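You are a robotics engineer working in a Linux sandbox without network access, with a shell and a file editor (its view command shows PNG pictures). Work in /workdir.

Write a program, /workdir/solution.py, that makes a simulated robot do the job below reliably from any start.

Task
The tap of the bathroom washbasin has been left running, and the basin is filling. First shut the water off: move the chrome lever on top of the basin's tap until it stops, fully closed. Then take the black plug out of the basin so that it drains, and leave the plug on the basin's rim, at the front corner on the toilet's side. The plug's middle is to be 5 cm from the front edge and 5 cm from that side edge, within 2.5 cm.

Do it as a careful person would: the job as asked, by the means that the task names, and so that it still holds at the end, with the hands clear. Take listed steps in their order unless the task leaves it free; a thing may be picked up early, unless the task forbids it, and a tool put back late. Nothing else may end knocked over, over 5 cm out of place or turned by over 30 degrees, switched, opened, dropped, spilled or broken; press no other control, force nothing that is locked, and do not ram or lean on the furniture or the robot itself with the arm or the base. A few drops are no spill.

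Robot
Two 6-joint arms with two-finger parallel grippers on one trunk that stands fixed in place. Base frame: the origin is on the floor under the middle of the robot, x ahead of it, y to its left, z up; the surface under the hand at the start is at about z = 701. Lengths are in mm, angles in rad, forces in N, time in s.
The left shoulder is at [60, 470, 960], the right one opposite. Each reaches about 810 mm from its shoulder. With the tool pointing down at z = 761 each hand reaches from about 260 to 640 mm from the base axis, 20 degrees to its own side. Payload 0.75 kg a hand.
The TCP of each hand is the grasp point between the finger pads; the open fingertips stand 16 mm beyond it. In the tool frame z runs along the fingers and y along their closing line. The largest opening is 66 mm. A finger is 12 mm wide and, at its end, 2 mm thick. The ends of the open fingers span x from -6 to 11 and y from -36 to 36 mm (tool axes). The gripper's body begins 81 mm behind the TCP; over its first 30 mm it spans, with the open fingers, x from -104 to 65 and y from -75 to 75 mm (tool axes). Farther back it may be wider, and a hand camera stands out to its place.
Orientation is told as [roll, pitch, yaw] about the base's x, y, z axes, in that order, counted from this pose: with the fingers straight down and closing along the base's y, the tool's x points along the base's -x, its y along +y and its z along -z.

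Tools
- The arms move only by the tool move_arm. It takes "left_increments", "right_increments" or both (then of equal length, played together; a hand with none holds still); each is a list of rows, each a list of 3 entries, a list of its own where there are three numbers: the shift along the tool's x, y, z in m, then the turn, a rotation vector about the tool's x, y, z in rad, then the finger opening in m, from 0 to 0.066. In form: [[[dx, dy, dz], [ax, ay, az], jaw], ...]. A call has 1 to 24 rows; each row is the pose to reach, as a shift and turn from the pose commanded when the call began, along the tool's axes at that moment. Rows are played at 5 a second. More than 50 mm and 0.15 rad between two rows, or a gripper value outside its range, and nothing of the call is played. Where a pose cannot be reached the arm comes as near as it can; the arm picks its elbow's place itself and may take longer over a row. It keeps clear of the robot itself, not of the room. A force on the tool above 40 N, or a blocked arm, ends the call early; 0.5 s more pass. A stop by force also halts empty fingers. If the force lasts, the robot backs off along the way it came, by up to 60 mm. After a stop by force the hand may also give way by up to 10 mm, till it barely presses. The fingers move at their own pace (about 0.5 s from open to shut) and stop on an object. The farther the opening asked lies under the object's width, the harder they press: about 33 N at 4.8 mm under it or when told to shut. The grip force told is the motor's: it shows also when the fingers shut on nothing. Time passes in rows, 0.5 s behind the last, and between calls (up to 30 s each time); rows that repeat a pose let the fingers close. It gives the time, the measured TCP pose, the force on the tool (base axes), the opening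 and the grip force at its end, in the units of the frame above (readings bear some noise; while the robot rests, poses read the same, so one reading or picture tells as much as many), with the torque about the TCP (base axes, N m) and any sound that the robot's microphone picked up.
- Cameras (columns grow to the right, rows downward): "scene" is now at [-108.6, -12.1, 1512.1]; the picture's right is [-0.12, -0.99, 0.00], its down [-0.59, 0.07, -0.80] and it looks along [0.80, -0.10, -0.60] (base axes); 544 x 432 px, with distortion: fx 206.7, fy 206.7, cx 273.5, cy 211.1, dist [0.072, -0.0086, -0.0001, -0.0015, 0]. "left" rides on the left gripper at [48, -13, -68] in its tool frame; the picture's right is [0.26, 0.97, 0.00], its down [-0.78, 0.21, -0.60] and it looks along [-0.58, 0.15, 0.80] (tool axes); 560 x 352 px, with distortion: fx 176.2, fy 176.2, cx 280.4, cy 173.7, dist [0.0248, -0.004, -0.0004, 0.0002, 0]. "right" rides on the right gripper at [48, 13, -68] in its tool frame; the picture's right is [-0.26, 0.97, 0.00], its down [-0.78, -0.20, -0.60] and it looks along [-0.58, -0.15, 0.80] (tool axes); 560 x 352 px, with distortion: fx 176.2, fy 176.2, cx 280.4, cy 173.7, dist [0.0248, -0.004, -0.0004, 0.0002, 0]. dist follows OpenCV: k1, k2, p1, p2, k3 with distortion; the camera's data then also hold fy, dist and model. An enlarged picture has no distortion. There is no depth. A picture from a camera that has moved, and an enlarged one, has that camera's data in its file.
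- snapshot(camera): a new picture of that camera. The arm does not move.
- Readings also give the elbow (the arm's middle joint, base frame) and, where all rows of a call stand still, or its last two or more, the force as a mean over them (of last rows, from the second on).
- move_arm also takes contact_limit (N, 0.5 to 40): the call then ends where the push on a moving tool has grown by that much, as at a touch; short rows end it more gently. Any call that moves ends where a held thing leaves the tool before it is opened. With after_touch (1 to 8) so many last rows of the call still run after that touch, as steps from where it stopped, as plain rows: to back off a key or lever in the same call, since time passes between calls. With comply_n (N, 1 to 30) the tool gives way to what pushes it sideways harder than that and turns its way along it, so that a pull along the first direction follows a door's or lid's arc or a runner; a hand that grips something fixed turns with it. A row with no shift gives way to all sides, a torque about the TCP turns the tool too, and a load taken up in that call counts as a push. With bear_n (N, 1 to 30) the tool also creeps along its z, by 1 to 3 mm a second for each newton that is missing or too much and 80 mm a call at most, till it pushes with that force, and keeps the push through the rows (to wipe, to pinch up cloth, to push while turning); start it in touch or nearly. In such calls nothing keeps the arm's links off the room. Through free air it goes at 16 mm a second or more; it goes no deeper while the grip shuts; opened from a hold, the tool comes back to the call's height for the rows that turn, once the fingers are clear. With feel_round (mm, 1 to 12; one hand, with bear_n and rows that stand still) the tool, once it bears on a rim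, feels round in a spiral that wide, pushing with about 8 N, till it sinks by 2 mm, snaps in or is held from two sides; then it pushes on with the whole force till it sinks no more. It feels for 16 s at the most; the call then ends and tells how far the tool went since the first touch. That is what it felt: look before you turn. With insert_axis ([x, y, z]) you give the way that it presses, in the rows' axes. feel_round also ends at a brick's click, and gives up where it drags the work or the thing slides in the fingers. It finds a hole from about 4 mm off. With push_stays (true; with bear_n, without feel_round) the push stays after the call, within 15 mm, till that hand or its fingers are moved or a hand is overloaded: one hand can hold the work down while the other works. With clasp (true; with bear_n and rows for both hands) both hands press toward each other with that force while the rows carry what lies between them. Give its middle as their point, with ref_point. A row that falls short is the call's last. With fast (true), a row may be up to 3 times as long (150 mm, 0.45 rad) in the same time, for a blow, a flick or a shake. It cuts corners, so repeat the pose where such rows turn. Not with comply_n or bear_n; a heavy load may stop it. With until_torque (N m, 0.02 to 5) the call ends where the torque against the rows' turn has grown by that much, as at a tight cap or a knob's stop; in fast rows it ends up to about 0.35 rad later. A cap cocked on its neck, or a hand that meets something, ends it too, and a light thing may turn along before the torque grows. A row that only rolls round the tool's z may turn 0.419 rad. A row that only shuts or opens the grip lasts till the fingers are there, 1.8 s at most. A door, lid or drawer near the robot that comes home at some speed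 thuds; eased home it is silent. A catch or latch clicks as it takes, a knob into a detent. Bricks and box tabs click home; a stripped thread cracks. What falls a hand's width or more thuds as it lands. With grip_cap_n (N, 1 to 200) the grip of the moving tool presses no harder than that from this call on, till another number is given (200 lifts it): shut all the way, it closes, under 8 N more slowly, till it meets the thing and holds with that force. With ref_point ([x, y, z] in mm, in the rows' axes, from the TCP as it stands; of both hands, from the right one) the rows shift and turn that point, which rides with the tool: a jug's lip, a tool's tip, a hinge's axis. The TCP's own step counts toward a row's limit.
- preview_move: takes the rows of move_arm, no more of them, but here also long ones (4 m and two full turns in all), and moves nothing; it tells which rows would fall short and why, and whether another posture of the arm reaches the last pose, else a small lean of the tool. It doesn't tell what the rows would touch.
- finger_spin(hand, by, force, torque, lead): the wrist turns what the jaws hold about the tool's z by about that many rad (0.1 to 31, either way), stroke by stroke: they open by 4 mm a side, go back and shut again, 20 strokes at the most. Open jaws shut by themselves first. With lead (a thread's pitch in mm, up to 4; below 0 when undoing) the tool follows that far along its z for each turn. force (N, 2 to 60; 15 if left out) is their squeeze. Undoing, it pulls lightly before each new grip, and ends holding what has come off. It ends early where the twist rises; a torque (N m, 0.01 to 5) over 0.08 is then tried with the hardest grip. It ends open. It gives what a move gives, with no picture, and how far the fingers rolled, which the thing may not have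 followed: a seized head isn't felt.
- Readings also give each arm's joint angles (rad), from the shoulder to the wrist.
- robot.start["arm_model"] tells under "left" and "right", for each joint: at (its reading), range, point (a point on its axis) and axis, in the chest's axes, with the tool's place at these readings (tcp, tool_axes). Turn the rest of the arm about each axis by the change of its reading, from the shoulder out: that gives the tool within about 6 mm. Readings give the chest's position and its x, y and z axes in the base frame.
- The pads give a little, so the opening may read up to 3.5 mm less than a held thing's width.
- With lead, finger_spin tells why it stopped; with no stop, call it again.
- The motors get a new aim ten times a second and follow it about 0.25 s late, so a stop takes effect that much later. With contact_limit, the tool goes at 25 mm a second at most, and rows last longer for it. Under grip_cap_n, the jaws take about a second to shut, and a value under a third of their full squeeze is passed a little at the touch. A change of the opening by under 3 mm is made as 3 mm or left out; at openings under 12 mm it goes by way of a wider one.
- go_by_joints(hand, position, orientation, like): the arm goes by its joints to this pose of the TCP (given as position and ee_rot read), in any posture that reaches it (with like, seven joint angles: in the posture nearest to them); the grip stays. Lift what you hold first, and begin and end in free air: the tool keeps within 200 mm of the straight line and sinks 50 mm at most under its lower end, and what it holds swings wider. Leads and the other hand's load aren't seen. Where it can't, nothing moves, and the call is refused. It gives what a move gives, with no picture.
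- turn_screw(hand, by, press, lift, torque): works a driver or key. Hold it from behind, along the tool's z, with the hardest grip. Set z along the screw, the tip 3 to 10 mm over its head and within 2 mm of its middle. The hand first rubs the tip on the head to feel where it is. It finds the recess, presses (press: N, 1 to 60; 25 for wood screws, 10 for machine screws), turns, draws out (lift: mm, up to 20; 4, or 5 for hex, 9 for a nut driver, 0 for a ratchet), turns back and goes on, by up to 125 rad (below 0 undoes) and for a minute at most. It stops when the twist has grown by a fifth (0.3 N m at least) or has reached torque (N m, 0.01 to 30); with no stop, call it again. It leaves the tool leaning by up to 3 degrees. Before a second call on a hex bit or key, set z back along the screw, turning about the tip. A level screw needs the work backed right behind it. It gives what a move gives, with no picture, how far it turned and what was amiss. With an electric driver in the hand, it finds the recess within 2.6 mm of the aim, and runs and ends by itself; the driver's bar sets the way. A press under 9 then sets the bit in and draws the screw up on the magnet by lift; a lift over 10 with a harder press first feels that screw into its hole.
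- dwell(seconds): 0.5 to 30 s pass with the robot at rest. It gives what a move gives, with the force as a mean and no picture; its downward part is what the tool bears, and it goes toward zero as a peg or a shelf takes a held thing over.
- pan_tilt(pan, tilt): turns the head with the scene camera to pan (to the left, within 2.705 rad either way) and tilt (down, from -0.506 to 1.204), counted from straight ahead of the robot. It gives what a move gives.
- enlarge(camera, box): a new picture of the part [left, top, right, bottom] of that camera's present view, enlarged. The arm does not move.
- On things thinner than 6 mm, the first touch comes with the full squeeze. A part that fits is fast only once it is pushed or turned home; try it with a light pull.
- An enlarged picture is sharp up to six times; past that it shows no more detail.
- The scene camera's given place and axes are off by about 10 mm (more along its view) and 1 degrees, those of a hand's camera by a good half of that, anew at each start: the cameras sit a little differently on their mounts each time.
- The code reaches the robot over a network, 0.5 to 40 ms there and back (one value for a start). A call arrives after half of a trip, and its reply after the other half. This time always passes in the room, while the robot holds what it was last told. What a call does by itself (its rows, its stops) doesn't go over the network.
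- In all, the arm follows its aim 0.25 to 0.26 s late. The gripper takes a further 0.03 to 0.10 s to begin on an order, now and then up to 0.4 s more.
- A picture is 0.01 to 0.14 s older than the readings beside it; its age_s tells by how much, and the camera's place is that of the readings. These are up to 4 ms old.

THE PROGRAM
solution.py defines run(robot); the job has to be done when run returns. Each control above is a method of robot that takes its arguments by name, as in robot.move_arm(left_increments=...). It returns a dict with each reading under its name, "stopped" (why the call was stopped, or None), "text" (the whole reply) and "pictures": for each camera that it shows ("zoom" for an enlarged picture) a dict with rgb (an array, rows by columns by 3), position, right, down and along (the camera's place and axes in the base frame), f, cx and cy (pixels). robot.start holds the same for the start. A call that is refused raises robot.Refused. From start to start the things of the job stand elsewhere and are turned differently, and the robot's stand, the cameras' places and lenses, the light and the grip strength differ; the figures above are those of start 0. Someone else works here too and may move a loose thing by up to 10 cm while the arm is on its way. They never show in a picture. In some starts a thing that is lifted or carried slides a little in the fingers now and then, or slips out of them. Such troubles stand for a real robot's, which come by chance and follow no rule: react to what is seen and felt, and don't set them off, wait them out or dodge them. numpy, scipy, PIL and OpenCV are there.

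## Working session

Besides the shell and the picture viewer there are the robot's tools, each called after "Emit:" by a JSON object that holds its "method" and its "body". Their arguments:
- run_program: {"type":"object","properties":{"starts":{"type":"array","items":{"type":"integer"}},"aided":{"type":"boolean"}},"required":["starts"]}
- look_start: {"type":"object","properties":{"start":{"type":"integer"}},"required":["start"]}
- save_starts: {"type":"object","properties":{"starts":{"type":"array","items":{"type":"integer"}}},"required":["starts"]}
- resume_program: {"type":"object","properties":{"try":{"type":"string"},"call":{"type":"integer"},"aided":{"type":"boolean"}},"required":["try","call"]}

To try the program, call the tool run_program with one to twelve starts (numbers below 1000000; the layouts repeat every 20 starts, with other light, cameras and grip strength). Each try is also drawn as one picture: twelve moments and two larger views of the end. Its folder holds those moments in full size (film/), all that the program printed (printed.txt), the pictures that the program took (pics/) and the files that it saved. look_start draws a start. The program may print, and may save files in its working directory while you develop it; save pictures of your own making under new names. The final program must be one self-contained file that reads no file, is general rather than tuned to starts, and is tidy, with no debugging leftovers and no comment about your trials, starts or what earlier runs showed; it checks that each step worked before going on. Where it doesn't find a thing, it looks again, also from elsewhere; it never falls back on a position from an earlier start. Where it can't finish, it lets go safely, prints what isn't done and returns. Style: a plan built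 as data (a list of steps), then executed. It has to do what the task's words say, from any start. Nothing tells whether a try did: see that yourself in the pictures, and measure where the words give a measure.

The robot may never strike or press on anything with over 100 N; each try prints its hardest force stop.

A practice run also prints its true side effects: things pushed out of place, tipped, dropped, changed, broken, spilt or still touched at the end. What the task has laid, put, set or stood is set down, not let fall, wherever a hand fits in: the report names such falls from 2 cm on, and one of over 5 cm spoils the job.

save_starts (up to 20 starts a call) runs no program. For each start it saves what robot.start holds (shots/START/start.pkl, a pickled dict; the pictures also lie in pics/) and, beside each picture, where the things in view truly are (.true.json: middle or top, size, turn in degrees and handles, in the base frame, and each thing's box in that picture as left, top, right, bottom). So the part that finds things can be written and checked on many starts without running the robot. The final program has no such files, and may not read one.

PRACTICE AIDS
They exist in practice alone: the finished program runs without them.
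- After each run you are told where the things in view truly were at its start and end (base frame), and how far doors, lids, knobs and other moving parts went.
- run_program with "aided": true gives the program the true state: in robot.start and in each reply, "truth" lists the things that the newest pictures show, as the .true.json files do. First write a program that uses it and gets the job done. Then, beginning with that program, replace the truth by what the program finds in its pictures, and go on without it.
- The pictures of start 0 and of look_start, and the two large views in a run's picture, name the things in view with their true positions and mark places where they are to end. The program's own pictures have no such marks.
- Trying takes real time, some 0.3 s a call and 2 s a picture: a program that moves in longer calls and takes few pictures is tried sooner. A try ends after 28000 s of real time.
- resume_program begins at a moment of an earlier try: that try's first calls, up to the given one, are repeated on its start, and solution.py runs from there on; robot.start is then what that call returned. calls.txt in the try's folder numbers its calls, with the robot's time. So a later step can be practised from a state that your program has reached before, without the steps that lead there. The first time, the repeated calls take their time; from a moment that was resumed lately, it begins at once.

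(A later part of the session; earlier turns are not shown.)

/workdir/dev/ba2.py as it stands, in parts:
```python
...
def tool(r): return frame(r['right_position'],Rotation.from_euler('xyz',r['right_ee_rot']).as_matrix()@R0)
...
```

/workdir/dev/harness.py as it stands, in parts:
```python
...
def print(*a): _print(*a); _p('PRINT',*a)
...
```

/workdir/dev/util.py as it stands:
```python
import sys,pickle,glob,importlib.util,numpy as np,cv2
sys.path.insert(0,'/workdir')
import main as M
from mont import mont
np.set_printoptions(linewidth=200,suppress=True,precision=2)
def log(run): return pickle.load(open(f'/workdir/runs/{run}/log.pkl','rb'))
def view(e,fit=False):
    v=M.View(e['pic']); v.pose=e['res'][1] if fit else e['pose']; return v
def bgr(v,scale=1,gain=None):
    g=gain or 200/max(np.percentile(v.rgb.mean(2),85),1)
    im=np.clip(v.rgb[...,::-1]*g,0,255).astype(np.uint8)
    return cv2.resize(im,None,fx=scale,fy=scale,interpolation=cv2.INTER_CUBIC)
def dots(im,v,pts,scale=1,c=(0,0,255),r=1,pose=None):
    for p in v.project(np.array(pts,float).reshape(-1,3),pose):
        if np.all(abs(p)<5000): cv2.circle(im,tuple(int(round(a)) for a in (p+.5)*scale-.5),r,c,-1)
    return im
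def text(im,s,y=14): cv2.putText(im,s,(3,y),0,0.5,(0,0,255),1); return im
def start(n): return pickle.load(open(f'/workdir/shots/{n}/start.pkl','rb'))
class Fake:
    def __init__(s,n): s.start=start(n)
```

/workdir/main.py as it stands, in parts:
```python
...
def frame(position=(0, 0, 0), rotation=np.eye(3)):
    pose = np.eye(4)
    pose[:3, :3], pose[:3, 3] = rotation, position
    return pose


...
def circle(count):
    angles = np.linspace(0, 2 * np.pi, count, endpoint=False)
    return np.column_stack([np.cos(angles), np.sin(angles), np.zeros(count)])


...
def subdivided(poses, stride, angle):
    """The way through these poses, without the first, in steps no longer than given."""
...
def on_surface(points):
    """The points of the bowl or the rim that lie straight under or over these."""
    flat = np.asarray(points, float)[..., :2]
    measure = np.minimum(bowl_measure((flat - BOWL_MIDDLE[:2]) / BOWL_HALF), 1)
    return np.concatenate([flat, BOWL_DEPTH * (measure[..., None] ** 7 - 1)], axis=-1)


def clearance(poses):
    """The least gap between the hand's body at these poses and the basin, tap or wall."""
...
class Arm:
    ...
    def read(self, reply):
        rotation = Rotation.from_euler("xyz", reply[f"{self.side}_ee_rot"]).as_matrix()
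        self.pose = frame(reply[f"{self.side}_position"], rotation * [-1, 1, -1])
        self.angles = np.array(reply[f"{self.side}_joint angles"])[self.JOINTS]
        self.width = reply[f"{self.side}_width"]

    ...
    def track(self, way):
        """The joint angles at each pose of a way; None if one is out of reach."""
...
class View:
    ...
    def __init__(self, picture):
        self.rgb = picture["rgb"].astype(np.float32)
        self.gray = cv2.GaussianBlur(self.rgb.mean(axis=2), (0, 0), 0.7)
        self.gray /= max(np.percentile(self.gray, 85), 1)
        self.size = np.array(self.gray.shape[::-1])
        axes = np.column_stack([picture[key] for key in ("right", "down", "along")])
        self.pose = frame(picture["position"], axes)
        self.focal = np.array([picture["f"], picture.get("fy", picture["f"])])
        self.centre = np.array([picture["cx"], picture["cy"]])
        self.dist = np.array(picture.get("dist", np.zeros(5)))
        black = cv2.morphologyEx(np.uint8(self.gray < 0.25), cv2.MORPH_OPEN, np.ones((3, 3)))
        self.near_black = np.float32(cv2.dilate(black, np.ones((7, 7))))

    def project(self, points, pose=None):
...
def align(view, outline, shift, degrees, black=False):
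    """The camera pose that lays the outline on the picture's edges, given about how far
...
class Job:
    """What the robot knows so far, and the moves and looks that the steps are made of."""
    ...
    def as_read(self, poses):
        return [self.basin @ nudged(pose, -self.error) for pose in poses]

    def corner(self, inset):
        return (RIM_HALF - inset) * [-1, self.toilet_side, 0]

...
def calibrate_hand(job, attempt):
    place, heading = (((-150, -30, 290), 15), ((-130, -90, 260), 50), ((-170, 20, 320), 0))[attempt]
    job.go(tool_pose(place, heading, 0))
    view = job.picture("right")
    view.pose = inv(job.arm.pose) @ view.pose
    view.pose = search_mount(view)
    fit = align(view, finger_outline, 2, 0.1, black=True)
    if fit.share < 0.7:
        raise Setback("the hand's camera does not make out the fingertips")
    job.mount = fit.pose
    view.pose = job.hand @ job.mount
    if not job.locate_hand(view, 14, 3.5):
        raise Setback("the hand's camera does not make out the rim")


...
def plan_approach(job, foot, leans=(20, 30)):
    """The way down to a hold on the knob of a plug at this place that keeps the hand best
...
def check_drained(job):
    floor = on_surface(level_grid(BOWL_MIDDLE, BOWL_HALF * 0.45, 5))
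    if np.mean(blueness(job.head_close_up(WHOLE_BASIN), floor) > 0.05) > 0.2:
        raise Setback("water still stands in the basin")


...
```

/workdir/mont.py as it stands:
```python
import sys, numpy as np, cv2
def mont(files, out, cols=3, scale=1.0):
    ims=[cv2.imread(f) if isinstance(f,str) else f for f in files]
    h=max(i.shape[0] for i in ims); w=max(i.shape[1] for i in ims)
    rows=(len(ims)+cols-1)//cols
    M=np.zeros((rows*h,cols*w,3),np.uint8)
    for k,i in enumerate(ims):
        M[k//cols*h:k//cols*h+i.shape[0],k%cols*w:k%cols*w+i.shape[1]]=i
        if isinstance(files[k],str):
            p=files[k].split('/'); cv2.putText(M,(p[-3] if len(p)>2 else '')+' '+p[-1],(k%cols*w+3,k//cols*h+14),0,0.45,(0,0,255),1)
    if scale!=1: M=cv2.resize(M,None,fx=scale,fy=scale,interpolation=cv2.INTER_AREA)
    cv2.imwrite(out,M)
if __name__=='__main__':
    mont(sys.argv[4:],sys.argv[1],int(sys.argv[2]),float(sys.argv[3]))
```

View /workdir/pics/a.png

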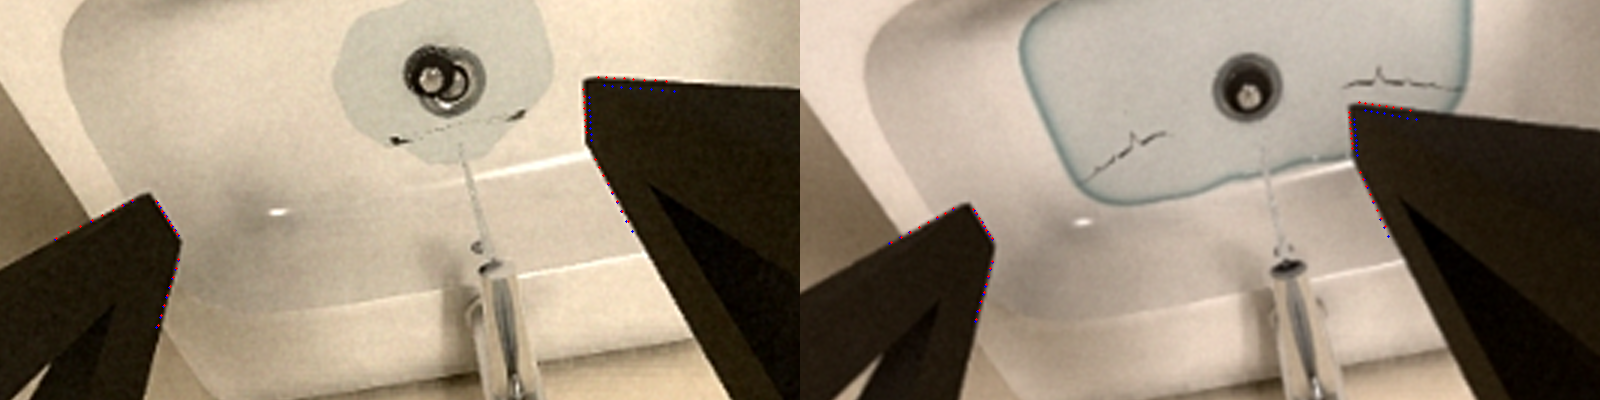

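```bash
cd /workdir && python3 - <<'E'
s=open('main.py').read()
def rep(a,b):
    global s
    assert s.count(a)==1,(s.count(a),a)
    s=s.replace(a,b)
rep("align(view, finger_outline, 2, 0.1, black=True)","align(view, finger_outline, 2.5, 0.6, black=True)")
rep("""        black = cv2.morphologyEx(np.uint8(self.gray < 0.25), cv2.MORPH_OPEN, np.ones((3, 3)))
        self.near_black = np.float32(cv2.dilate(black, np.ones((7, 7))))
""","""        self.black = cv2.morphologyEx(np.uint8(self.gray < 0.25), cv2.MORPH_OPEN, np.ones((3, 3)))
        self.near_black = np.float32(cv2.dilate(self.black, np.ones((7, 7))))

    def robot_mask(self):
        \"\"\"The black parts that reach in from the picture's border.\"\"\"
        _, labels = cv2.connectedComponents(np.pad(self.black, 1, constant_values=1))
        return cv2.dilate(np.float32(labels == labels[0, 0])[1:-1, 1:-1], np.ones((5, 5)))
""")
rep("floor) > 0.05) > 0.2:","floor) > 0.045) > 0.2:")
open('main.py','w').write(s)
E
cat > dev/t8.py <<'E'
from util import *
for n,c in ((1,(447,-180)),(6,(447,-230)),(10,(547,-180))):
    job=M.Job(Fake(n)); job.basin=M.frame([*c,840]); job.toilet_side=1
    job.arm.angles=job.arm.track(job.as_read([M.LOOKOUT]))[-1]
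    def d(foot,*a):
        try: w=M.plan_approach(job,foot,*a)
        except M.Setback: return '      ---      '
        z=w[-1][:3,2]; return 'h%3.0f l%2.0f s%3.0f g%2.0f'%(np.degrees(np.arctan2(z[1],z[0])),np.degrees(np.arccos(-z[2])),w[2][0,3]-w[1][0,3],M.clearance(M.subdivided(w,20,1)))
    print(c,'corner',d(job.corner(45),[20]),d(job.corner(45),[30]))
    for x in (-140,-125,-100,-60,-20,10,40,60,75):
        print('%4d %4.0f'%(x,M.on_surface([x,0,0])[2]),*[d(M.on_surface([x,y,0]))+' |' for y in (-160,-100,-50,0,50,100,160)])
E
python3 dev/t8.py
```

```text
(447, -180) corner h 75 l20 s  0 g39 h 75 l30 s  0 g36
-140 -131       ---       | h165 l30 s  0 g16 | h165 l30 s  0 g16 | h165 l30 s  0 g16 | h165 l30 s  0 g16 | h165 l30 s  0 g17 | h165 l30 s  0 g16 |
-125 -136 h165 l20 s  0 g 2 | h165 l30 s  0 g24 | h165 l30 s  0 g23 | h150 l30 s  0 g19 | h135 l30 s  0 g 8 | h165 l30 s  0 g24 | h150 l30 s  0 g21 |
-100 -139 h135 l20 s  0 g 5 | h135 l20 s  0 g25 | h135 l20 s  0 g27 | h135 l20 s  0 g23 | h135 l20 s  0 g22 | h135 l20 s  0 g27 | h135 l20 s  0 g25 |
 -60 -139 h 60 l20 s  0 g 8 | h 75 l20 s  0 g37 | h 75 l20 s  0 g26 | h 60 l20 s  0 g27 | h 75 l20 s 30 g23 | h 75 l20 s  0 g26 | h 75 l20 s  0 g34 |
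 -20 -139 h 60 l20 s  0 g10 | h 90 l20 s  0 g22 | h120 l20 s 60 g23 | h 90 l20 s 60 g16 | h 30 l20 s 30 g29 | h 60 l20 s 30 g22 | h 75 l20 s  0 g35 |
  10 -139 h 60 l20 s  0 g10 | h 30 l20 s  0 g29 | h150 l20 s100 g 9 |       ---       | h 45 l30 s 60 g20 | h 45 l20 s 60 g26 | h 60 l20 s  0 g26 |
  40 -137 h  0 l30 s  0 g 9 | h 15 l30 s  0 g23 | h  0 l20 s 60 g 1 |       ---       | h 15 l30 s 60 g 9 | h  0 l30 s 30 g23 | h 30 l30 s  0 g21 |
  60 -129 h  0 l20 s  0 g 7 | h 15 l30 s  0 g15 | h  0 l20 s 60 g 3 |       ---       | h  0 l20 s 60 g 3 | h  0 l30 s 30 g16 | h 15 l30 s  0 g17 |
  75 -112 h  0 l30 s  0 g 7 | h  0 l30 s 60 g18 |       ---       |       ---       |       ---       | h  0 l30 s 60 g18 | h 15 l30 s  0 g 9 |
(447, -230) corner h 75 l20 s  0 g39 h 75 l30 s  0 g36
-140 -131       ---       | h165 l30 s  0 g16 | h165 l30 s  0 g16 | h165 l30 s  0 g16 | h165 l30 s  0 g16 | h165 l30 s  0 g17 | h165 l30 s  0 g16 |
-125 -136 h165 l20 s  0 g 2 | h165 l30 s  0 g24 | h165 l30 s  0 g23 | h150 l30 s  0 g19 | h135 l30 s  0 g 8 | h165 l30 s  0 g24 | h150 l30 s  0 g21 |
-100 -139 h135 l20 s  0 g 5 | h135 l20 s  0 g25 | h135 l20 s  0 g27 | h135 l20 s  0 g23 | h135 l20 s  0 g22 | h135 l20 s  0 g27 | h135 l20 s  0 g25 |
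 -60 -139 h 60 l20 s  0 g 8 | h 75 l20 s  0 g37 | h 75 l20 s  0 g26 | h 60 l20 s  0 g27 | h 75 l20 s 30 g23 | h 75 l20 s  0 g26 | h 75 l20 s  0 g34 |
 -20 -139 h 60 l20 s  0 g10 | h 90 l20 s  0 g22 | h120 l20 s 60 g23 | h 90 l20 s 60 g16 | h 30 l20 s 30 g29 | h 60 l20 s 30 g22 | h 75 l20 s  0 g35 |
  10 -139 h 60 l20 s  0 g10 | h 30 l20 s  0 g29 | h150 l20 s100 g 9 |       ---       | h 45 l30 s 60 g20 | h 45 l20 s 60 g26 | h 60 l20 s  0 g26 |
  40 -137 h  0 l30 s  0 g 9 | h  0 l30 s 30 g23 | h  0 l20 s 60 g 1 |       ---       | h 15 l30 s 60 g 9 | h  0 l30 s 30 g23 | h 30 l30 s  0 g21 |
  60 -129 h  0 l20 s  0 g 7 | h 15 l30 s  0 g15 | h  0 l20 s 60 g 3 |       ---       | h  0 l20 s 60 g 3 | h  0 l30 s 30 g16 | h 15 l30 s  0 g17 |
  75 -112 h  0 l30 s  0 g 7 | h  0 l30 s 60 g18 |       ---       |       ---       |       ---       | h  0 l30 s 60 g18 | h 15 l30 s  0 g 9 |
(547, -180) corner h 75 l20 s  0 g39 h 75 l30 s  0 g36
-140 -131       ---       | h165 l30 s  0 g16 | h165 l30 s  0 g16 | h165 l30 s  0 g16 | h165 l30 s  0 g16 | h150 l20 s  0 g 2 |       ---       |
-125 -136 h165 l20 s  0 g 2 | h165 l30 s  0 g24 | h165 l30 s  0 g23 | h150 l30 s  0 g19 | h135 l30 s  0 g 8 | h135 l30 s  0 g 8 |       ---       |
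-100 -139 h135 l20 s  0 g 5 | h135 l20 s  0 g25 | h135 l20 s  0 g27 | h135 l20 s  0 g23 | h135 l20 s  0 g22 | h120 l20 s  0 g19 | h105 l30 s  0 g12 |
 -60 -139 h 60 l20 s  0 g 8 | h 75 l20 s  0 g37 | h 75 l20 s  0 g26 | h 60 l20 s  0 g27 | h 75 l20 s 30 g23 | h 75 l20 s  0 g26 | h 45 l20 s  0 g23 |
 -20 -139 h 60 l20 s  0 g10 | h 90 l20 s  0 g22 | h120 l20 s 60 g23 | h 90 l20 s 60 g16 | h 30 l20 s 30 g29 | h 60 l20 s 30 g22 |       ---       |
  10 -139 h 60 l20 s  0 g10 | h 30 l20 s  0 g29 | h  0 l20 s 30 g 3 |       ---       | h 45 l30 s 60 g20 | h 45 l30 s 60 g32 |       ---       |
  40 -137 h  0 l30 s  0 g 9 | h 15 l30 s  0 g23 | h  0 l20 s 60 g 1 |       ---       | h 15 l30 s 60 g 9 |       ---       |       ---       |
  60 -129 h  0 l20 s  0 g 7 | h 15 l30 s  0 g15 | h  0 l20 s 60 g 3 |       ---       | h 15 l30 s100 g 0 |       ---       |       ---       |
  75 -112 h  0 l30 s  0 g 7 | h  0 l30 s 60 g18 |       ---       |       ---       |       ---       |       ---       |       ---       |
```

```bash
cd /workdir && cat main.py dev/harness.py > solution.py && python3 - <<'E'
import sys; sys.path.insert(0,'dev')
from util import *
job=M.Job(Fake(0)); a=job.arm
for p,ax in zip(a.points,a.axes): print((M.inv(a.tool)@np.r_[p,1])[:3], a.tool[:3,:3].T@ax)
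E
cat > dev/sum.py <<'E'
import sys,glob,re
for d in sorted(glob.glob(f'/workdir/runs/{sys.argv[1]}_start*'),key=lambda d:int(d.split('start')[1])):
    L=open(d+'/out.txt').read().replace('np.float64','').replace('array','').splitlines()
    pl=[float(re.search(r'plug \(+([\d.e-]+)',l).group(1)) for l in L if re.search(r'plug \(+\d',l)]
    al=[(int(m.group(1)),float(m.group(2))) for l in L for m in [re.search(r'rim_outline hits (\d+) share ([\d.]+)',l)] if m]
    F=max(sum(float(x)**2 for x in m.group(1).split(','))**.5 for l in L for m in [re.search(r'F \[(.*?)\]',l)] if m)
    st=[l.split()[2][:5] for l in L if ' stream ' in l]
    print(d.split('start')[1],'plug',' '.join('%.2f'%x for x in pl),'| min hits %d share %.2f'%(min(a[0] for a in al),min(a[1] for a in al)),'F %.0f'%F,'stream',*st,'lost' if any('located False' in l for l in L) else '')
    for l in L:
        if 'EXTRA' in l or 'PRINT Could' in l: print('     ',l[:170])
E
```

```text
[ 236.81 -276.53  224.  ] [ 0.01 -0.01 -1.  ]
[ 237.23 -276.9   175.91] [0.76 0.65 0.  ]
[ 188.49 -219.47 -120.48] [0.76 0.65 0.  ]
[  62.75  -73.12 -173.3 ] [-0.63  0.73 -0.26]
[  -0.06    0.06 -199.71] [ 0.76  0.65 -0.  ]
[  0.03   0.07 -95.01] [0. 0. 1.]
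```

Emit:
{"method": "run_program", "body": {"starts": [9,11,12,13,14,15,16,17,18,19,20,21], "aided": true}}

```text
start 9: the program ran to its end; ended at 55 s after 40 calls; force stops 0; side effects: none; picture: runs/009_start9/film.png
truly, at the start (base frame, mm): bathroom basin lever middle [578.0, -180.0, 991.0], turned to 20.0 degrees (shut 0.0, open 22.0); plug middle [421.0, -180.0, 714.0], turned 0.0 degrees; vanity unit middle [447.0, -180.0, 420.0], turned -90.0 degrees
truly, at the end (base frame, mm): bathroom basin lever middle [573.0, -180.0, 986.0], turned to -0.0 degrees (shut 0.0, open 22.0); plug middle [273.0, 73.0, 853.0], turned -15.0 degrees; vanity unit middle [447.0, -180.0, 420.0], turned -90.0 degrees; medicine cabinet right door middle [479.0, 463.0, 1524.0], turned to 0.0 degrees (shut 0.0, open 105.0)
truly, parts that move: bathroom basin lever turns from 0 (shut) to 22 (open) degrees: 20 at the start, -0 to 20 on the way, -0 at the end; medicine cabinet right door turns from 0 (shut) to 105 (open) degrees: 0 at the start, 0 to 0 on the way, 0 at the end; left vanity unit door turns from 0 (shut) to 108 (open) degrees: 0 at the start, 0 to 0 on the way, 0 at the end; right vanity unit door turns from 0 (shut) to 108 (open) degrees: 0 at the start, 0 to 0 on the way, 0 at the end
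Done: the water is off, the basin has drained and the plug is on the rim.

start 11: the program ran to its end; ended at 69 s after 49 calls; force stops 0; side effects: none; picture: runs/009_start11/film.png
truly, at the start (base frame, mm): bathroom basin lever middle [578.0, -180.0, 991.0], turned to 20.0 degrees (shut 0.0, open 22.0); plug middle [432.0, -162.0, 714.0], turned 173.0 degrees; vanity unit middle [447.0, -180.0, 420.0], turned -90.0 degrees
truly, at the end (base frame, mm): bathroom basin lever middle [573.0, -180.0, 986.0], turned to -0.0 degrees (shut 0.0, open 22.0); plug middle [276.0, 78.0, 853.0], turned -178.0 degrees; vanity unit middle [447.0, -180.0, 420.0], turned -90.0 degrees; medicine cabinet right door middle [479.0, 463.0, 1524.0], turned to 0.0 degrees (shut 0.0, open 105.0)
truly, parts that move: bathroom basin lever turns from 0 (shut) to 22 (open) degrees: 20 at the start, -0 to 20 on the way, -0 at the end; medicine cabinet right door turns from 0 (shut) to 105 (open) degrees: 0 at the start, 0 to 0 on the way, 0 at the end; left vanity unit door turns from 0 (shut) to 108 (open) degrees: 0 at the start, 0 to 0 on the way, 0 at the end; right vanity unit door turns from 0 (shut) to 108 (open) degrees: 0 at the start, 0 to 0 on the way, 0 at the end
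Could not take the plug out: the plug is no longer where it was.
Done: the water is off, the basin has drained and the plug is on the rim.

start 12: the program ran to its end; ended at 63 s after 46 calls; force stops 0; side effects: none; picture: runs/009_start12/film.png
truly, at the start (base frame, mm): bathroom basin lever middle [578.0, -180.0, 991.0], turned to 20.0 degrees (shut 0.0, open 22.0); plug middle [406.0, -197.0, 714.0], turned 1.0 degrees; vanity unit middle [447.0, -180.0, 420.0], turned -90.0 degrees; medicine cabinet right door middle [479.0, 463.0, 1524.0], turned to 0.0 degrees (shut 0.0, open 105.0)
truly, at the end (base frame, mm): bathroom basin lever middle [573.0, -180.0, 986.0], turned to -0.0 degrees (shut 0.0, open 22.0); plug middle [276.0, 77.0, 853.0], turned 15.0 degrees; vanity unit middle [447.0, -180.0, 420.0], turned -90.0 degrees; medicine cabinet right door middle [479.0, 463.0, 1524.0], turned to 0.0 degrees (shut 0.0, open 105.0)
truly, parts that move: bathroom basin lever turns from 0 (shut) to 22 (open) degrees: 20 at the start, -0 to 20 on the way, -0 at the end; medicine cabinet right door turns from 0 (shut) to 105 (open) degrees: 0 at the start, 0 to 0 on the way, 0 at the end; right vanity unit door turns from 0 (shut) to 108 (open) degrees: 0 at the start, 0 to 0 on the way, 0 at the end; left vanity unit door turns from 0 (shut) to 108 (open) degrees: 0 at the start, 0 to 0 on the way, 0 at the end
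Could not take the plug out: the plug is no longer where it was.
Done: the water is off, the basin has drained and the plug is on the rim.

start 13: the program ran to its end; ended at 53 s after 40 calls; force stops 0; side effects: none; picture: runs/009_start13/film.png
truly, at the start (base frame, mm): bathroom basin lever middle [578.0, -180.0, 991.0], turned to 20.0 degrees (shut 0.0, open 22.0); plug middle [409.0, -166.0, 714.0], turned 88.0 degrees; vanity unit middle [447.0, -180.0, 420.0], turned -90.0 degrees; medicine cabinet right door middle [479.0, 463.0, 1524.0], turned to 0.0 degrees (shut 0.0, open 105.0)
truly, at the end (base frame, mm): bathroom basin lever middle [573.0, -180.0, 986.0], turned to 0.0 degrees (shut 0.0, open 22.0); plug middle [274.0, 73.0, 853.0], turned 104.0 degrees; vanity unit middle [447.0, -180.0, 420.0], turned -90.0 degrees; medicine cabinet right door middle [479.0, 463.0, 1524.0], turned to 0.0 degrees (shut 0.0, open 105.0)
truly, parts that move: bathroom basin lever turns from 0 (shut) to 22 (open) degrees: 20 at the start, -0 to 20 on the way, 0 at the end; medicine cabinet right door turns from 0 (shut) to 105 (open) degrees: 0 at the start, 0 to 0 on the way, 0 at the end; left vanity unit door turns from 0 (shut) to 108 (open) degrees: 0 at the start, 0 to 0 on the way, 0 at the end; right vanity unit door turns from 0 (shut) to 108 (open) degrees: 0 at the start, 0 to 0 on the way, 0 at the end
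Done: the water is off, the basin has drained and the plug is on the rim.

start 14: the program ran to its end; ended at 52 s after 38 calls; force stops 0; side effects: none; picture: runs/009_start14/film.png
truly, at the start (base frame, mm): bathroom basin lever middle [578.0, -180.0, 991.0], turned to 20.0 degrees (shut 0.0, open 22.0); plug middle [421.0, -180.0, 714.0], turned 0.0 degrees; vanity unit middle [447.0, -180.0, 420.0], turned -90.0 degrees
truly, at the end (base frame, mm): bathroom basin lever middle [573.0, -180.0, 986.0], turned to -0.0 degrees (shut 0.0, open 22.0); plug middle [275.0, 75.0, 853.0], turned -15.0 degrees; vanity unit middle [447.0, -180.0, 420.0], turned -90.0 degrees; medicine cabinet right door middle [479.0, 463.0, 1524.0], turned to 0.0 degrees (shut 0.0, open 105.0)
truly, parts that move: bathroom basin lever turns from 0 (shut) to 22 (open) degrees: 20 at the start, -0 to 20 on the way, -0 at the end; medicine cabinet right door turns from 0 (shut) to 105 (open) degrees: 0 at the start, 0 to 0 on the way, 0 at the end; left vanity unit door turns from 0 (shut) to 108 (open) degrees: 0 at the start, 0 to 0 on the way, 0 at the end; right vanity unit door turns from 0 (shut) to 108 (open) degrees: 0 at the start, 0 to 0 on the way, 0 at the end
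Done: the water is off, the basin has drained and the plug is on the rim.

start 15: the program ran to its end; ended at 52 s after 38 calls; force stops 0; side effects: none; picture: runs/009_start15/film.png
truly, at the start (base frame, mm): bathroom basin lever middle [628.0, -230.0, 991.0], turned to 20.0 degrees (shut 0.0, open 22.0); plug middle [477.0, -238.0, 714.0], turned -90.0 degrees; vanity unit middle [497.0, -230.0, 420.0], turned -90.0 degrees; bathroom light switch middle [194.0, -699.0, 1204.0], turned to 50.0 degrees (shut 0.0, open 50.0)
truly, at the end (base frame, mm): bathroom basin lever middle [623.0, -230.0, 986.0], turned to -0.0 degrees (shut 0.0, open 22.0); plug middle [323.0, 26.0, 853.0], turned -105.0 degrees; vanity unit middle [497.0, -230.0, 420.0], turned -90.0 degrees; medicine cabinet right door middle [529.0, 413.0, 1524.0], turned to 0.0 degrees (shut 0.0, open 105.0)
truly, parts that move: bathroom basin lever turns from 0 (shut) to 22 (open) degrees: 20 at the start, -0 to 20 on the way, -0 at the end; bathroom light switch turns from 0 (shut) to 50 (open) degrees: 50 at the start, 50 to 50 on the way, 50 at the end; medicine cabinet right door turns from 0 (shut) to 105 (open) degrees: 0 at the start, 0 to 0 on the way, 0 at the end; right vanity unit door turns from 0 (shut) to 108 (open) degrees: 0 at the start, 0 to 0 on the way, 0 at the end; left vanity unit door turns from 0 (shut) to 108 (open) degrees: 0 at the start, 0 to 0 on the way, 0 at the end
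Done: the water is off, the basin has drained and the plug is on the rim.

start 16: the program ran to its end; ended at 53 s after 40 calls; force stops 0; side effects: none; picture: runs/009_start16/film.png
truly, at the start (base frame, mm): bathroom basin lever middle [628.0, -180.0, 991.0], turned to 20.0 degrees (shut 0.0, open 22.0); plug middle [471.0, -180.0, 714.0], turned 0.0 degrees; vanity unit middle [497.0, -180.0, 420.0], turned -90.0 degrees; medicine cabinet right door middle [529.0, 463.0, 1524.0], turned to 0.0 degrees (shut 0.0, open 105.0); bathroom light switch middle [194.0, -649.0, 1204.0], turned to 50.0 degrees (shut 0.0, open 50.0)
truly, at the end (base frame, mm): bathroom basin lever middle [623.0, -180.0, 986.0], turned to -0.0 degrees (shut 0.0, open 22.0); plug middle [322.0, 72.0, 853.0], turned -17.0 degrees; vanity unit middle [497.0, -180.0, 420.0], turned -90.0 degrees; medicine cabinet right door middle [529.0, 463.0, 1524.0], turned to 0.0 degrees (shut 0.0, open 105.0)
truly, parts that move: bathroom basin lever turns from 0 (shut) to 22 (open) degrees: 20 at the start, -0 to 20 on the way, -0 at the end; medicine cabinet right door turns from 0 (shut) to 105 (open) degrees: 0 at the start, 0 to 0 on the way, 0 at the end; bathroom light switch turns from 0 (shut) to 50 (open) degrees: 50 at the start, 50 to 50 on the way, 50 at the end; left vanity unit door turns from 0 (shut) to 108 (open) degrees: 0 at the start, 0 to 0 on the way, 0 at the end; right vanity unit door turns from 0 (shut) to 108 (open) degrees: 0 at the start, 0 to 0 on the way, 0 at the end
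Done: the water is off, the basin has drained and the plug is on the rim.

start 17: the program ran to its end; ended at 55 s after 39 calls; force stops 0; side effects: none; picture: runs/009_start17/film.png
truly, at the start (base frame, mm): bathroom basin lever middle [628.0, -230.0, 991.0], turned to 20.0 degrees (shut 0.0, open 22.0); plug middle [471.0, -230.0, 714.0], turned 0.0 degrees; vanity unit middle [497.0, -230.0, 420.0], turned -90.0 degrees; medicine cabinet right door middle [529.0, 413.0, 1524.0], turned to 0.0 degrees (shut 0.0, open 105.0)
truly, at the end (base frame, mm): bathroom basin lever middle [623.0, -230.0, 986.0], turned to -0.0 degrees (shut 0.0, open 22.0); plug middle [326.0, 26.0, 853.0], turned -12.0 degrees; vanity unit middle [497.0, -230.0, 420.0], turned -90.0 degrees; medicine cabinet right door middle [529.0, 413.0, 1524.0], turned to 0.0 degrees (shut 0.0, open 105.0)
truly, parts that move: bathroom basin lever turns from 0 (shut) to 22 (open) degrees: 20 at the start, -0 to 20 on the way, -0 at the end; medicine cabinet right door turns from 0 (shut) to 105 (open) degrees: 0 at the start, 0 to 0 on the way, 0 at the end; left vanity unit door turns from 0 (shut) to 108 (open) degrees: 0 at the start, 0 to 0 on the way, 0 at the end; right vanity unit door turns from 0 (shut) to 108 (open) degrees: 0 at the start, 0 to 0 on the way, 0 at the end
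Done: the water is off, the basin has drained and the plug is on the rim.

start 18: the program ran to its end; ended at 56 s after 40 calls; force stops 0; side effects: none; picture: runs/009_start18/film.png
truly, at the start (base frame, mm): bathroom basin lever middle [578.0, -180.0, 991.0], turned to 20.0 degrees (shut 0.0, open 22.0); plug middle [439.0, -188.0, 714.0], turned 84.0 degrees; vanity unit middle [447.0, -180.0, 420.0], turned -90.0 degrees
truly, at the end (base frame, mm): bathroom basin lever middle [573.0, -180.0, 986.0], turned to -0.0 degrees (shut 0.0, open 22.0); plug middle [275.0, 75.0, 853.0], turned 54.0 degrees; vanity unit middle [447.0, -180.0, 420.0], turned -90.0 degrees; medicine cabinet right door middle [479.0, 463.0, 1524.0], turned to 0.0 degrees (shut 0.0, open 105.0)
truly, parts that move: bathroom basin lever turns from 0 (shut) to 22 (open) degrees: 20 at the start, -0 to 20 on the way, -0 at the end; medicine cabinet right door turns from 0 (shut) to 105 (open) degrees: 0 at the start, 0 to 0 on the way, 0 at the end; right vanity unit door turns from 0 (shut) to 108 (open) degrees: 0 at the start, 0 to 0 on the way, 0 at the end; left vanity unit door turns from 0 (shut) to 108 (open) degrees: 0 at the start, 0 to 0 on the way, 0 at the end
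Done: the water is off, the basin has drained and the plug is on the rim.

start 19: the program ran to its end; ended at 58 s after 41 calls; force stops 0; side effects: none; picture: runs/009_start19/film.png
truly, at the start (base frame, mm): bathroom basin lever middle [578.0, -180.0, 991.0], turned to 20.0 degrees (shut 0.0, open 22.0); plug middle [421.0, -180.0, 714.0], turned 0.0 degrees; vanity unit middle [447.0, -180.0, 420.0], turned -90.0 degrees
truly, at the end (base frame, mm): bathroom basin lever middle [573.0, -180.0, 986.0], turned to -0.0 degrees (shut 0.0, open 22.0); plug middle [281.0, 72.0, 853.0], turned -17.0 degrees; vanity unit middle [447.0, -180.0, 420.0], turned -90.0 degrees; medicine cabinet right door middle [479.0, 463.0, 1524.0], turned to 0.0 degrees (shut 0.0, open 105.0)
truly, parts that move: bathroom basin lever turns from 0 (shut) to 22 (open) degrees: 20 at the start, -0 to 20 on the way, -0 at the end; medicine cabinet right door turns from 0 (shut) to 105 (open) degrees: 0 at the start, 0 to 0 on the way, 0 at the end; left vanity unit door turns from 0 (shut) to 108 (open) degrees: 0 at the start, 0 to 0 on the way, 0 at the end; right vanity unit door turns from 0 (shut) to 108 (open) degrees: 0 at the start, 0 to 0 on the way, 0 at the end
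Done: the water is off, the basin has drained and the plug is on the rim.

start 20: the program ran to its end; ended at 154 s after 98 calls; force stops 0; side effects: none; picture: runs/009_start20/film.png
truly, at the start (base frame, mm): bathroom basin lever middle [628.0, -180.0, 991.0], turned to 20.0 degrees (shut 0.0, open 22.0); plug middle [475.0, -183.0, 714.0], turned 92.0 degrees; vanity unit middle [497.0, -180.0, 420.0], turned -90.0 degrees
truly, at the end (base frame, mm): bathroom basin lever middle [623.0, -180.0, 986.0], turned to -0.0 degrees (shut 0.0, open 22.0); plug middle [503.0, -141.0, 714.0], turned 88.0 degrees; vanity unit middle [497.0, -180.0, 420.0], turned -90.0 degrees; medicine cabinet right door middle [529.0, 463.0, 1524.0], turned to 0.0 degrees (shut 0.0, open 105.0)
truly, parts that move: bathroom basin lever turns from 0 (shut) to 22 (open) degrees: 20 at the start, -0 to 20 on the way, -0 at the end; medicine cabinet right door turns from 0 (shut) to 105 (open) degrees: 0 at the start, 0 to 0 on the way, 0 at the end; right vanity unit door turns from 0 (shut) to 108 (open) degrees: 0 at the start, 0 to 0 on the way, 0 at the end; left vanity unit door turns from 0 (shut) to 108 (open) degrees: 0 at the start, 0 to 0 on the way, 0 at the end
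Could not take the plug out: the plug is no longer where it was.
Could not take the plug out: the plug is no longer where it was.
Could not take the plug out: the plug is no longer where it was.
Could not take the plug out: the plug is no longer where it was.
Could not take the plug out: the plug is no longer where it was.
Could not take the plug out: the plug is no longer where it was.
Could not take the plug out: the plug is no longer where it was.
Could not take the plug out: the plug is no longer where it was.
Could not take the plug out: the plug is no longer where it was.
Could not take the plug out: the plug is no longer where it was.
Could not take the plug out: the plug is no longer where it was.
Could not take the plug out: the plug is no longer where it was.
Not done: take the plug out; leave the plug on the rim's corner; let the basin drain; see that the plug stays in its place.

start 21: the program ran to its end; ended at 57 s after 40 calls; force stops 0; side effects: none; picture: runs/009_start21/film.png
truly, at the start (base frame, mm): bathroom basin lever middle [578.0, -180.0, 991.0], turned to 20.0 degrees (shut 0.0, open 22.0); plug middle [435.0, -176.0, 714.0], turned -88.0 degrees; vanity unit middle [447.0, -180.0, 420.0], turned -90.0 degrees
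truly, at the end (base frame, mm): bathroom basin lever middle [573.0, -180.0, 986.0], turned to -0.0 degrees (shut 0.0, open 22.0); plug middle [267.0, 76.0, 853.0], turned -85.0 degrees; vanity unit middle [447.0, -180.0, 420.0], turned -90.0 degrees; medicine cabinet right door middle [479.0, 463.0, 1524.0], turned to 0.0 degrees (shut 0.0, open 105.0)
truly, parts that move: bathroom basin lever turns from 0 (shut) to 22 (open) degrees: 20 at the start, -0 to 20 on the way, -0 at the end; medicine cabinet right door turns from 0 (shut) to 105 (open) degrees: 0 at the start, 0 to 0 on the way, 0 at the end; left vanity unit door turns from 0 (shut) to 108 (open) degrees: 0 at the start, 0 to 0 on the way, 0 at the end; right vanity unit door turns from 0 (shut) to 108 (open) degrees: 0 at the start, 0 to 0 on the way, 0 at the end
Done: the water is off, the basin has drained and the plug is on the rim.
```

```bash
cd /workdir && python3 dev/sum.py 009
```

```text
9 plug 0.89 0.73 1.00 1.00 | min hits 56 share 0.81 F 28 stream 0.003 
11 plug 0.96 0.14 1.00 0.94 1.00 1.00 | min hits 71 share 0.83 F 29 stream 0.001 
       26.3 PRINT Could not take the plug out: the plug is no longer where it was.
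12 plug 0.99 0.10 1.00 0.88 1.00 1.00 | min hits 47 share 0.80 F 23 stream 0.003 
       23.6 PRINT Could not take the plug out: the plug is no longer where it was.
13 plug 1.00 0.81 1.00 1.00 | min hits 44 share 0.76 F 26 stream 0.005 
14 plug 0.89 0.74 1.00 1.00 | min hits 67 share 0.85 F 24 stream 0.003 
15 plug 0.89 0.64 1.00 1.00 | min hits 72 share 0.84 F 23 stream 0.002 
16 plug 0.90 0.70 1.00 0.99 | min hits 60 share 0.78 F 22 stream 0.009 
17 plug 0.82 0.76 1.00 1.00 | min hits 61 share 0.84 F 33 stream 0.001 
18 plug 0.93 0.72 1.00 1.00 | min hits 43 share 0.78 F 25 stream 0.006 
19 plug 0.88 0.67 1.00 1.00 | min hits 45 share 0.73 F 25 stream 0.001 
20 plug 0.85 0.14 1.00 0.06 1.00 0.06 1.00 0.06 1.00 0.04 1.00 0.12 1.00 0.06 1.00 0.05 1.00 0.05 1.00 0.06 1.00 0.05 1.00 0.22 | min hits 41 share 0.77 F 24 stream 0.006 
       24.0 PRINT Could not take the plug out: the plug is no longer where it was.
       35.3 PRINT Could not take the plug out: the plug is no longer where it was.
       46.7 PRINT Could not take the plug out: the plug is no longer where it was.
       58.1 PRINT Could not take the plug out: the plug is no longer where it was.
       69.5 PRINT Could not take the plug out: the plug is no longer where it was.
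       80.8 PRINT Could not take the plug out: the plug is no longer where it was.
       92.2 PRINT Could not take the plug out: the plug is no longer where it was.
      103.6 PRINT Could not take the plug out: the plug is no longer where it was.
      114.9 PRINT Could not take the plug out: the plug is no longer where it was.
      126.1 PRINT Could not take the plug out: the plug is no longer where it was.
      137.4 PRINT Could not take the plug out: the plug is no longer where it was.
      148.7 PRINT Could not take the plug out: the plug is no longer where it was.
21 plug 0.90 0.70 1.00 1.00 | min hits 56 share 0.76 F 27 stream 0.001 
```

```bash
cd /workdir && sed -n 16,42p runs/009_start20/out.txt | cut -c1-170; tail -16 runs/009_start21/out.txt | cut -c1-170; grep -h " plug " runs/009_start1[12]/out.txt | cut -c1-150; cat > dev/pl.py <<'E'
from util import *
ims=[]
for a in sys.argv[3:]:
    run,ks=a.split(':'); P=[e for e in log(run.replace('_','_start')) if e['kind']=='plug']
    for k in ks.split(','):
        e=P[int(k)]; v=view(e); im=bgr(v)
        if e['res'][1] is not None: dots(im,v,e['res'][1]+M.circle(24)*24+M.UP*4)
        ims.append(text(im,'%s %s %.2f'%(run,k,e['res'][0])))
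mont(ims,'/workdir/pics/a.png',int(sys.argv[1]),float(sys.argv[2]))
E
python3 dev/pl.py 3 0.9 009_20:2,3,23
```

```text
 18.4 move r [ 414.6 -342.1 1067.8] err [ 1.  -2.1 -0.1  0.7 -0.1 -0.1] F [-12.2, -2.2, -6.6] w 65.6 TRUE [ -22.   -3. -139.] tilt 0
 18.4 stream 0.0069511235
 18.4 plug (np.float64(0.8496788426449424), array([ -19.8,   -3.6, -139. ])) TRUE [ -22.   -3. -139.] tilt 0 cpu 0.01
 18.4 grasp [  0.   34.2 -94. ] [-79.8  -2.3  70. ] gap 17.0 cpu 0.08
 21.3 move r [ 416.  -184.5  907.8] err [-2.6  2.   1.8 -0.3 -0.   0.3] F [4.2, 1.8, 6.9] w 65.6 TRUE [ -22.   -3. -139.] tilt 0
 21.3 align rim_outline hits 92 share 0.98 [ 1.9 -0.6 -4.4 -1.7  1.9  2.5] cpu 0.11
 21.3 located True [ -3.5  -5.1 -12.2  -3.7  -1.1  -1.4]
 24.0 move r [ 479.1 -183.2  773.8] err [ 1.7 -0.6 -2.   0.1  0.2  0.5] F [-17.8, -7.8, 3.3] w 65.6 TRUE [   6.   39. -139.] tilt 0
 24.0 plug (np.float64(0.1376102841923434), array([ -15.3,   -2.1, -139. ])) TRUE [   6.   39. -139.] tilt 0 cpu 0.01
 24.0 PRINT Could not take the plug out: the plug is no longer where it was.
 26.9 move r [ 419.1 -182.7  914.6] err [-2.9 -0.2  0.2  0.1 -0.1 -0. ] F [-1.8, -1.4, -9.4] w 65.6 TRUE [   6.   39. -139.] tilt 0
 29.2 move r [ 417.7 -340.4 1074.6] err [ 1.1 -1.1 -2.3  0.3  0.1 -0.3] F [-1.0, 0.5, -9.5] w 65.6 TRUE [   6.   39. -139.] tilt 0
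 29.2 plug (np.float64(1.0), array([   6.6,   39.4, -138.9])) TRUE [   6.   39. -139.] tilt 0 cpu 0.01
 29.2 grasp [ 29.6  17.1 -94. ] [-52.3  40.   70. ] gap 14.9 cpu 0.07
 32.5 move r [ 447.  -140.6  914.6] err [-0.1  2.5  1.4 -0.3 -0.4  0.1] F [3.2, 2.5, 6.4] w 65.6 TRUE [   6.   39. -139.] tilt 0
 32.5 align rim_outline hits 53 share 0.97 [ 0.8  2.5  2.8  2.2 -1.1  0.2] cpu 0.09
 32.5 located True [-1.7 -0.1 -7.1 -1.4 -2.1 -1.2]
 35.3 move r [ 505.2 -146.   768.8] err [-0.1  2.   1.2 -0.1  0.3  0.2] F [-16.7, -10.8, 2.9] w 65.6 TRUE [   6.   39. -139.] tilt 0
 35.3 plug (np.float64(0.06057564867352003), array([  30.7,   42.7, -138. ])) TRUE [   6.   39. -139.] tilt 0 cpu 0.00
 35.3 PRINT Could not take the plug out: the plug is no longer where it was.
 38.3 move r [ 445.2 -145.5  909.6] err [ 1.2 -0.7 -1.3  0.2 -0.   0.2] F [-2.6, -2.0, -9.8] w 65.6 TRUE [   6.   39. -139.] tilt 0
 40.8 move r [ 415.9 -345.3 1069.6] err [-0.1  0.3 -0.4  0.1  0.1 -0.5] F [-1.7, 1.0, -10.0] w 65.6 TRUE [   6.   39. -139.] tilt 0
 40.8 plug (np.float64(1.0), array([   6.1,   39.2, -138.9])) TRUE [   6.   39. -139.] tilt 0 cpu 0.01
 40.8 grasp [ 29.6  17.1 -94. ] [-52.7  39.9  70. ] gap 15.3 cpu 0.07
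 44.0 move r [ 444.8 -145.7  909.6] err [-1.3  1.   0.  -0.4 -0.3 -0. ] F [4.3, 2.1, 6.7] w 65.6 TRUE [   6.   39. -139.] tilt 0
 44.0 align rim_outline hits 43 share 0.99 [ 0.1 -0.   0.2 -0.1 -0.1  0.1] cpu 0.09
 44.0 located True [-1.5 -0.1 -6.9 -1.5 -2.2 -1.1]
 33.3 grip 0 [ 438.2 -170.1  727.4] w 19.0 33.2 TRUE [  -9.    7. -138.] tilt 0
 35.0 move r [ 436.  -173.7  768.9] err [-4.5 -2.1 -4.9 -0.6  1.1  0.3] F [8.3, 5.0, -9.7] w 18.8 TRUE [ -16.    1. -101.] tilt 1
 35.0 grasp [  8.5  31.6 -94.5] [-173.6  256.3   98.2] gap 38.8 cpu 0.03
 40.2 move r [267.3  78.1 887.9] err [ 3.   0.5  2.5  0.2 -0.6 -0.1] F [-8.3, -22.8, -1.5] w 18.8 TRUE [-176.  254.   25.] tilt 2
 40.2 align rim_outline hits 56 share 0.76 [-4.8 -0.1  1.1 -0.7 -0.   0.2] cpu 0.09
 40.2 located True [-10.2   6.3   1.7  -0.8   0.2   3.2]
 41.4 move r [272.3  78.8 875.5] err [ 1.2 -0.7 -0.7  0.1 -0.1 -0.4] F [2.1, 4.9, 6.1] w 18.8 TRUE [-173.  254.    9.] tilt 1
 42.7 push r [272.3  78.8 860.5] err [ 1.6  0.7  5.7  0.5 -0.2  0.2] F [0.1, 0.6, 11.4] w 18.8 TRUE [-173.  255.    1.] tilt 0
 43.7 push r [273.9  79.5 866.2] err [0.1 0.1 0.  0.  0.1 0. ] F [-1.2, -2.7, 5.2] w 18.8 TRUE [-173.  255.    1.] tilt 0
 45.8 grip 37.0 [274.9  79.5 866.5] w 36.9 1.0 TRUE [-180.  257.    1.] tilt 0
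 47.7 move r [272.3  78.8 937.5] err [-0.6  1.5  1.6  0.  -0.1  0.3] F [0.2, -2.1, -8.9] w 36.9 TRUE [-180.  256.    0.] tilt 0
 51.5 move r [ 373.6 -335.7 1069.4] err [-1.1  0.1  0.5  0.9  0.1  0.1] F [0.2, 1.6, -8.7] w 65.9 TRUE [-180.  256.    0.] tilt 0
 51.5 plug (np.float64(0.9959872473031283), array([-179.3,  256.4,    0. ])) TRUE [-180.  256.    0.] tilt 0 cpu 0.01
 54.0 blue [0.1 1.6 2.3] >-.07: 0.97  >.05: 0.00
 56.6 plug (np.float64(0.9962376702576876), array([-179.3,  256.4,    0. ])) TRUE [-180.  256.    0.] tilt 0 cpu 0.01
 56.6 PRINT Done: the water is off, the basin has drained and the plug is on the rim.
 20.8 plug (np.float64(0.9566837110017475), array([ -15.9,   18.7, -139. ])) TRUE [ -15.   18. -139.] tilt 0 cpu 0.01
 26.3 plug (np.float64(0.13990354984239672), array([ -22.4,   -3.1, -139. ])) TRUE [ -55.   86. -139.] tilt 0 cpu 0.01
 26.3 PRINT Could not take the plug out: the plug is no longer where it was.
 31.7 plug (np.float64(1.0), array([ -54.9,   86.6, -139. ])) TRUE [ -55.   86. -139.] tilt 0 cpu 0.01
 37.4 plug (np.float64(0.9410352706188051), array([ -55.3,   83.4, -139. ])) TRUE [ -55.   86. -139.] tilt 0 cpu 0.01
 63.5 plug (np.float64(0.9987723302096129), array([-169.5,  258.5,    0. ])) TRUE [-171.  258.    0.] tilt 0 cpu 0.01
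 68.6 plug (np.float64(0.9982420037034899), array([-169.2,  258.6,    0. ])) TRUE [-171.  258.    0.] tilt 0 cpu 0.01
 68.6 PRINT Done: the water is off, the basin has drained and the plug is on the rim.
 18.3 plug (np.float64(0.9900592803955078), array([ -40.7,  -15.6, -139. ])) TRUE [ -41.  -17. -139.] tilt 0 cpu 0.01
 23.6 plug (np.float64(0.1009825163839677), array([ -19.2,    0.2, -139. ])) TRUE [ -30.   60. -139.] tilt 0 cpu 0.00
 23.6 PRINT Could not take the plug out: the plug is no longer where it was.
 28.9 plug (np.float64(1.0), array([ -29.9,   60. , -139. ])) TRUE [ -30.   60. -139.] tilt 0 cpu 0.01
 34.5 plug (np.float64(0.8838196181448751), array([ -29.8,   58.7, -139. ])) TRUE [ -30.   60. -139.] tilt 0 cpu 0.00
 58.3 plug (np.float64(0.9999050734099001), array([-169.3,  257.3,    0. ])) TRUE [-171.  257.    0.] tilt 0 cpu 0.01
 63.4 plug (np.float64(0.99989910479635), array([-169.3,  257.3,    0. ])) TRUE [-171.  257.    0.] tilt 0 cpu 0.01
 63.4 PRINT Done: the water is off, the basin has drained and the plug is on the rim.
```

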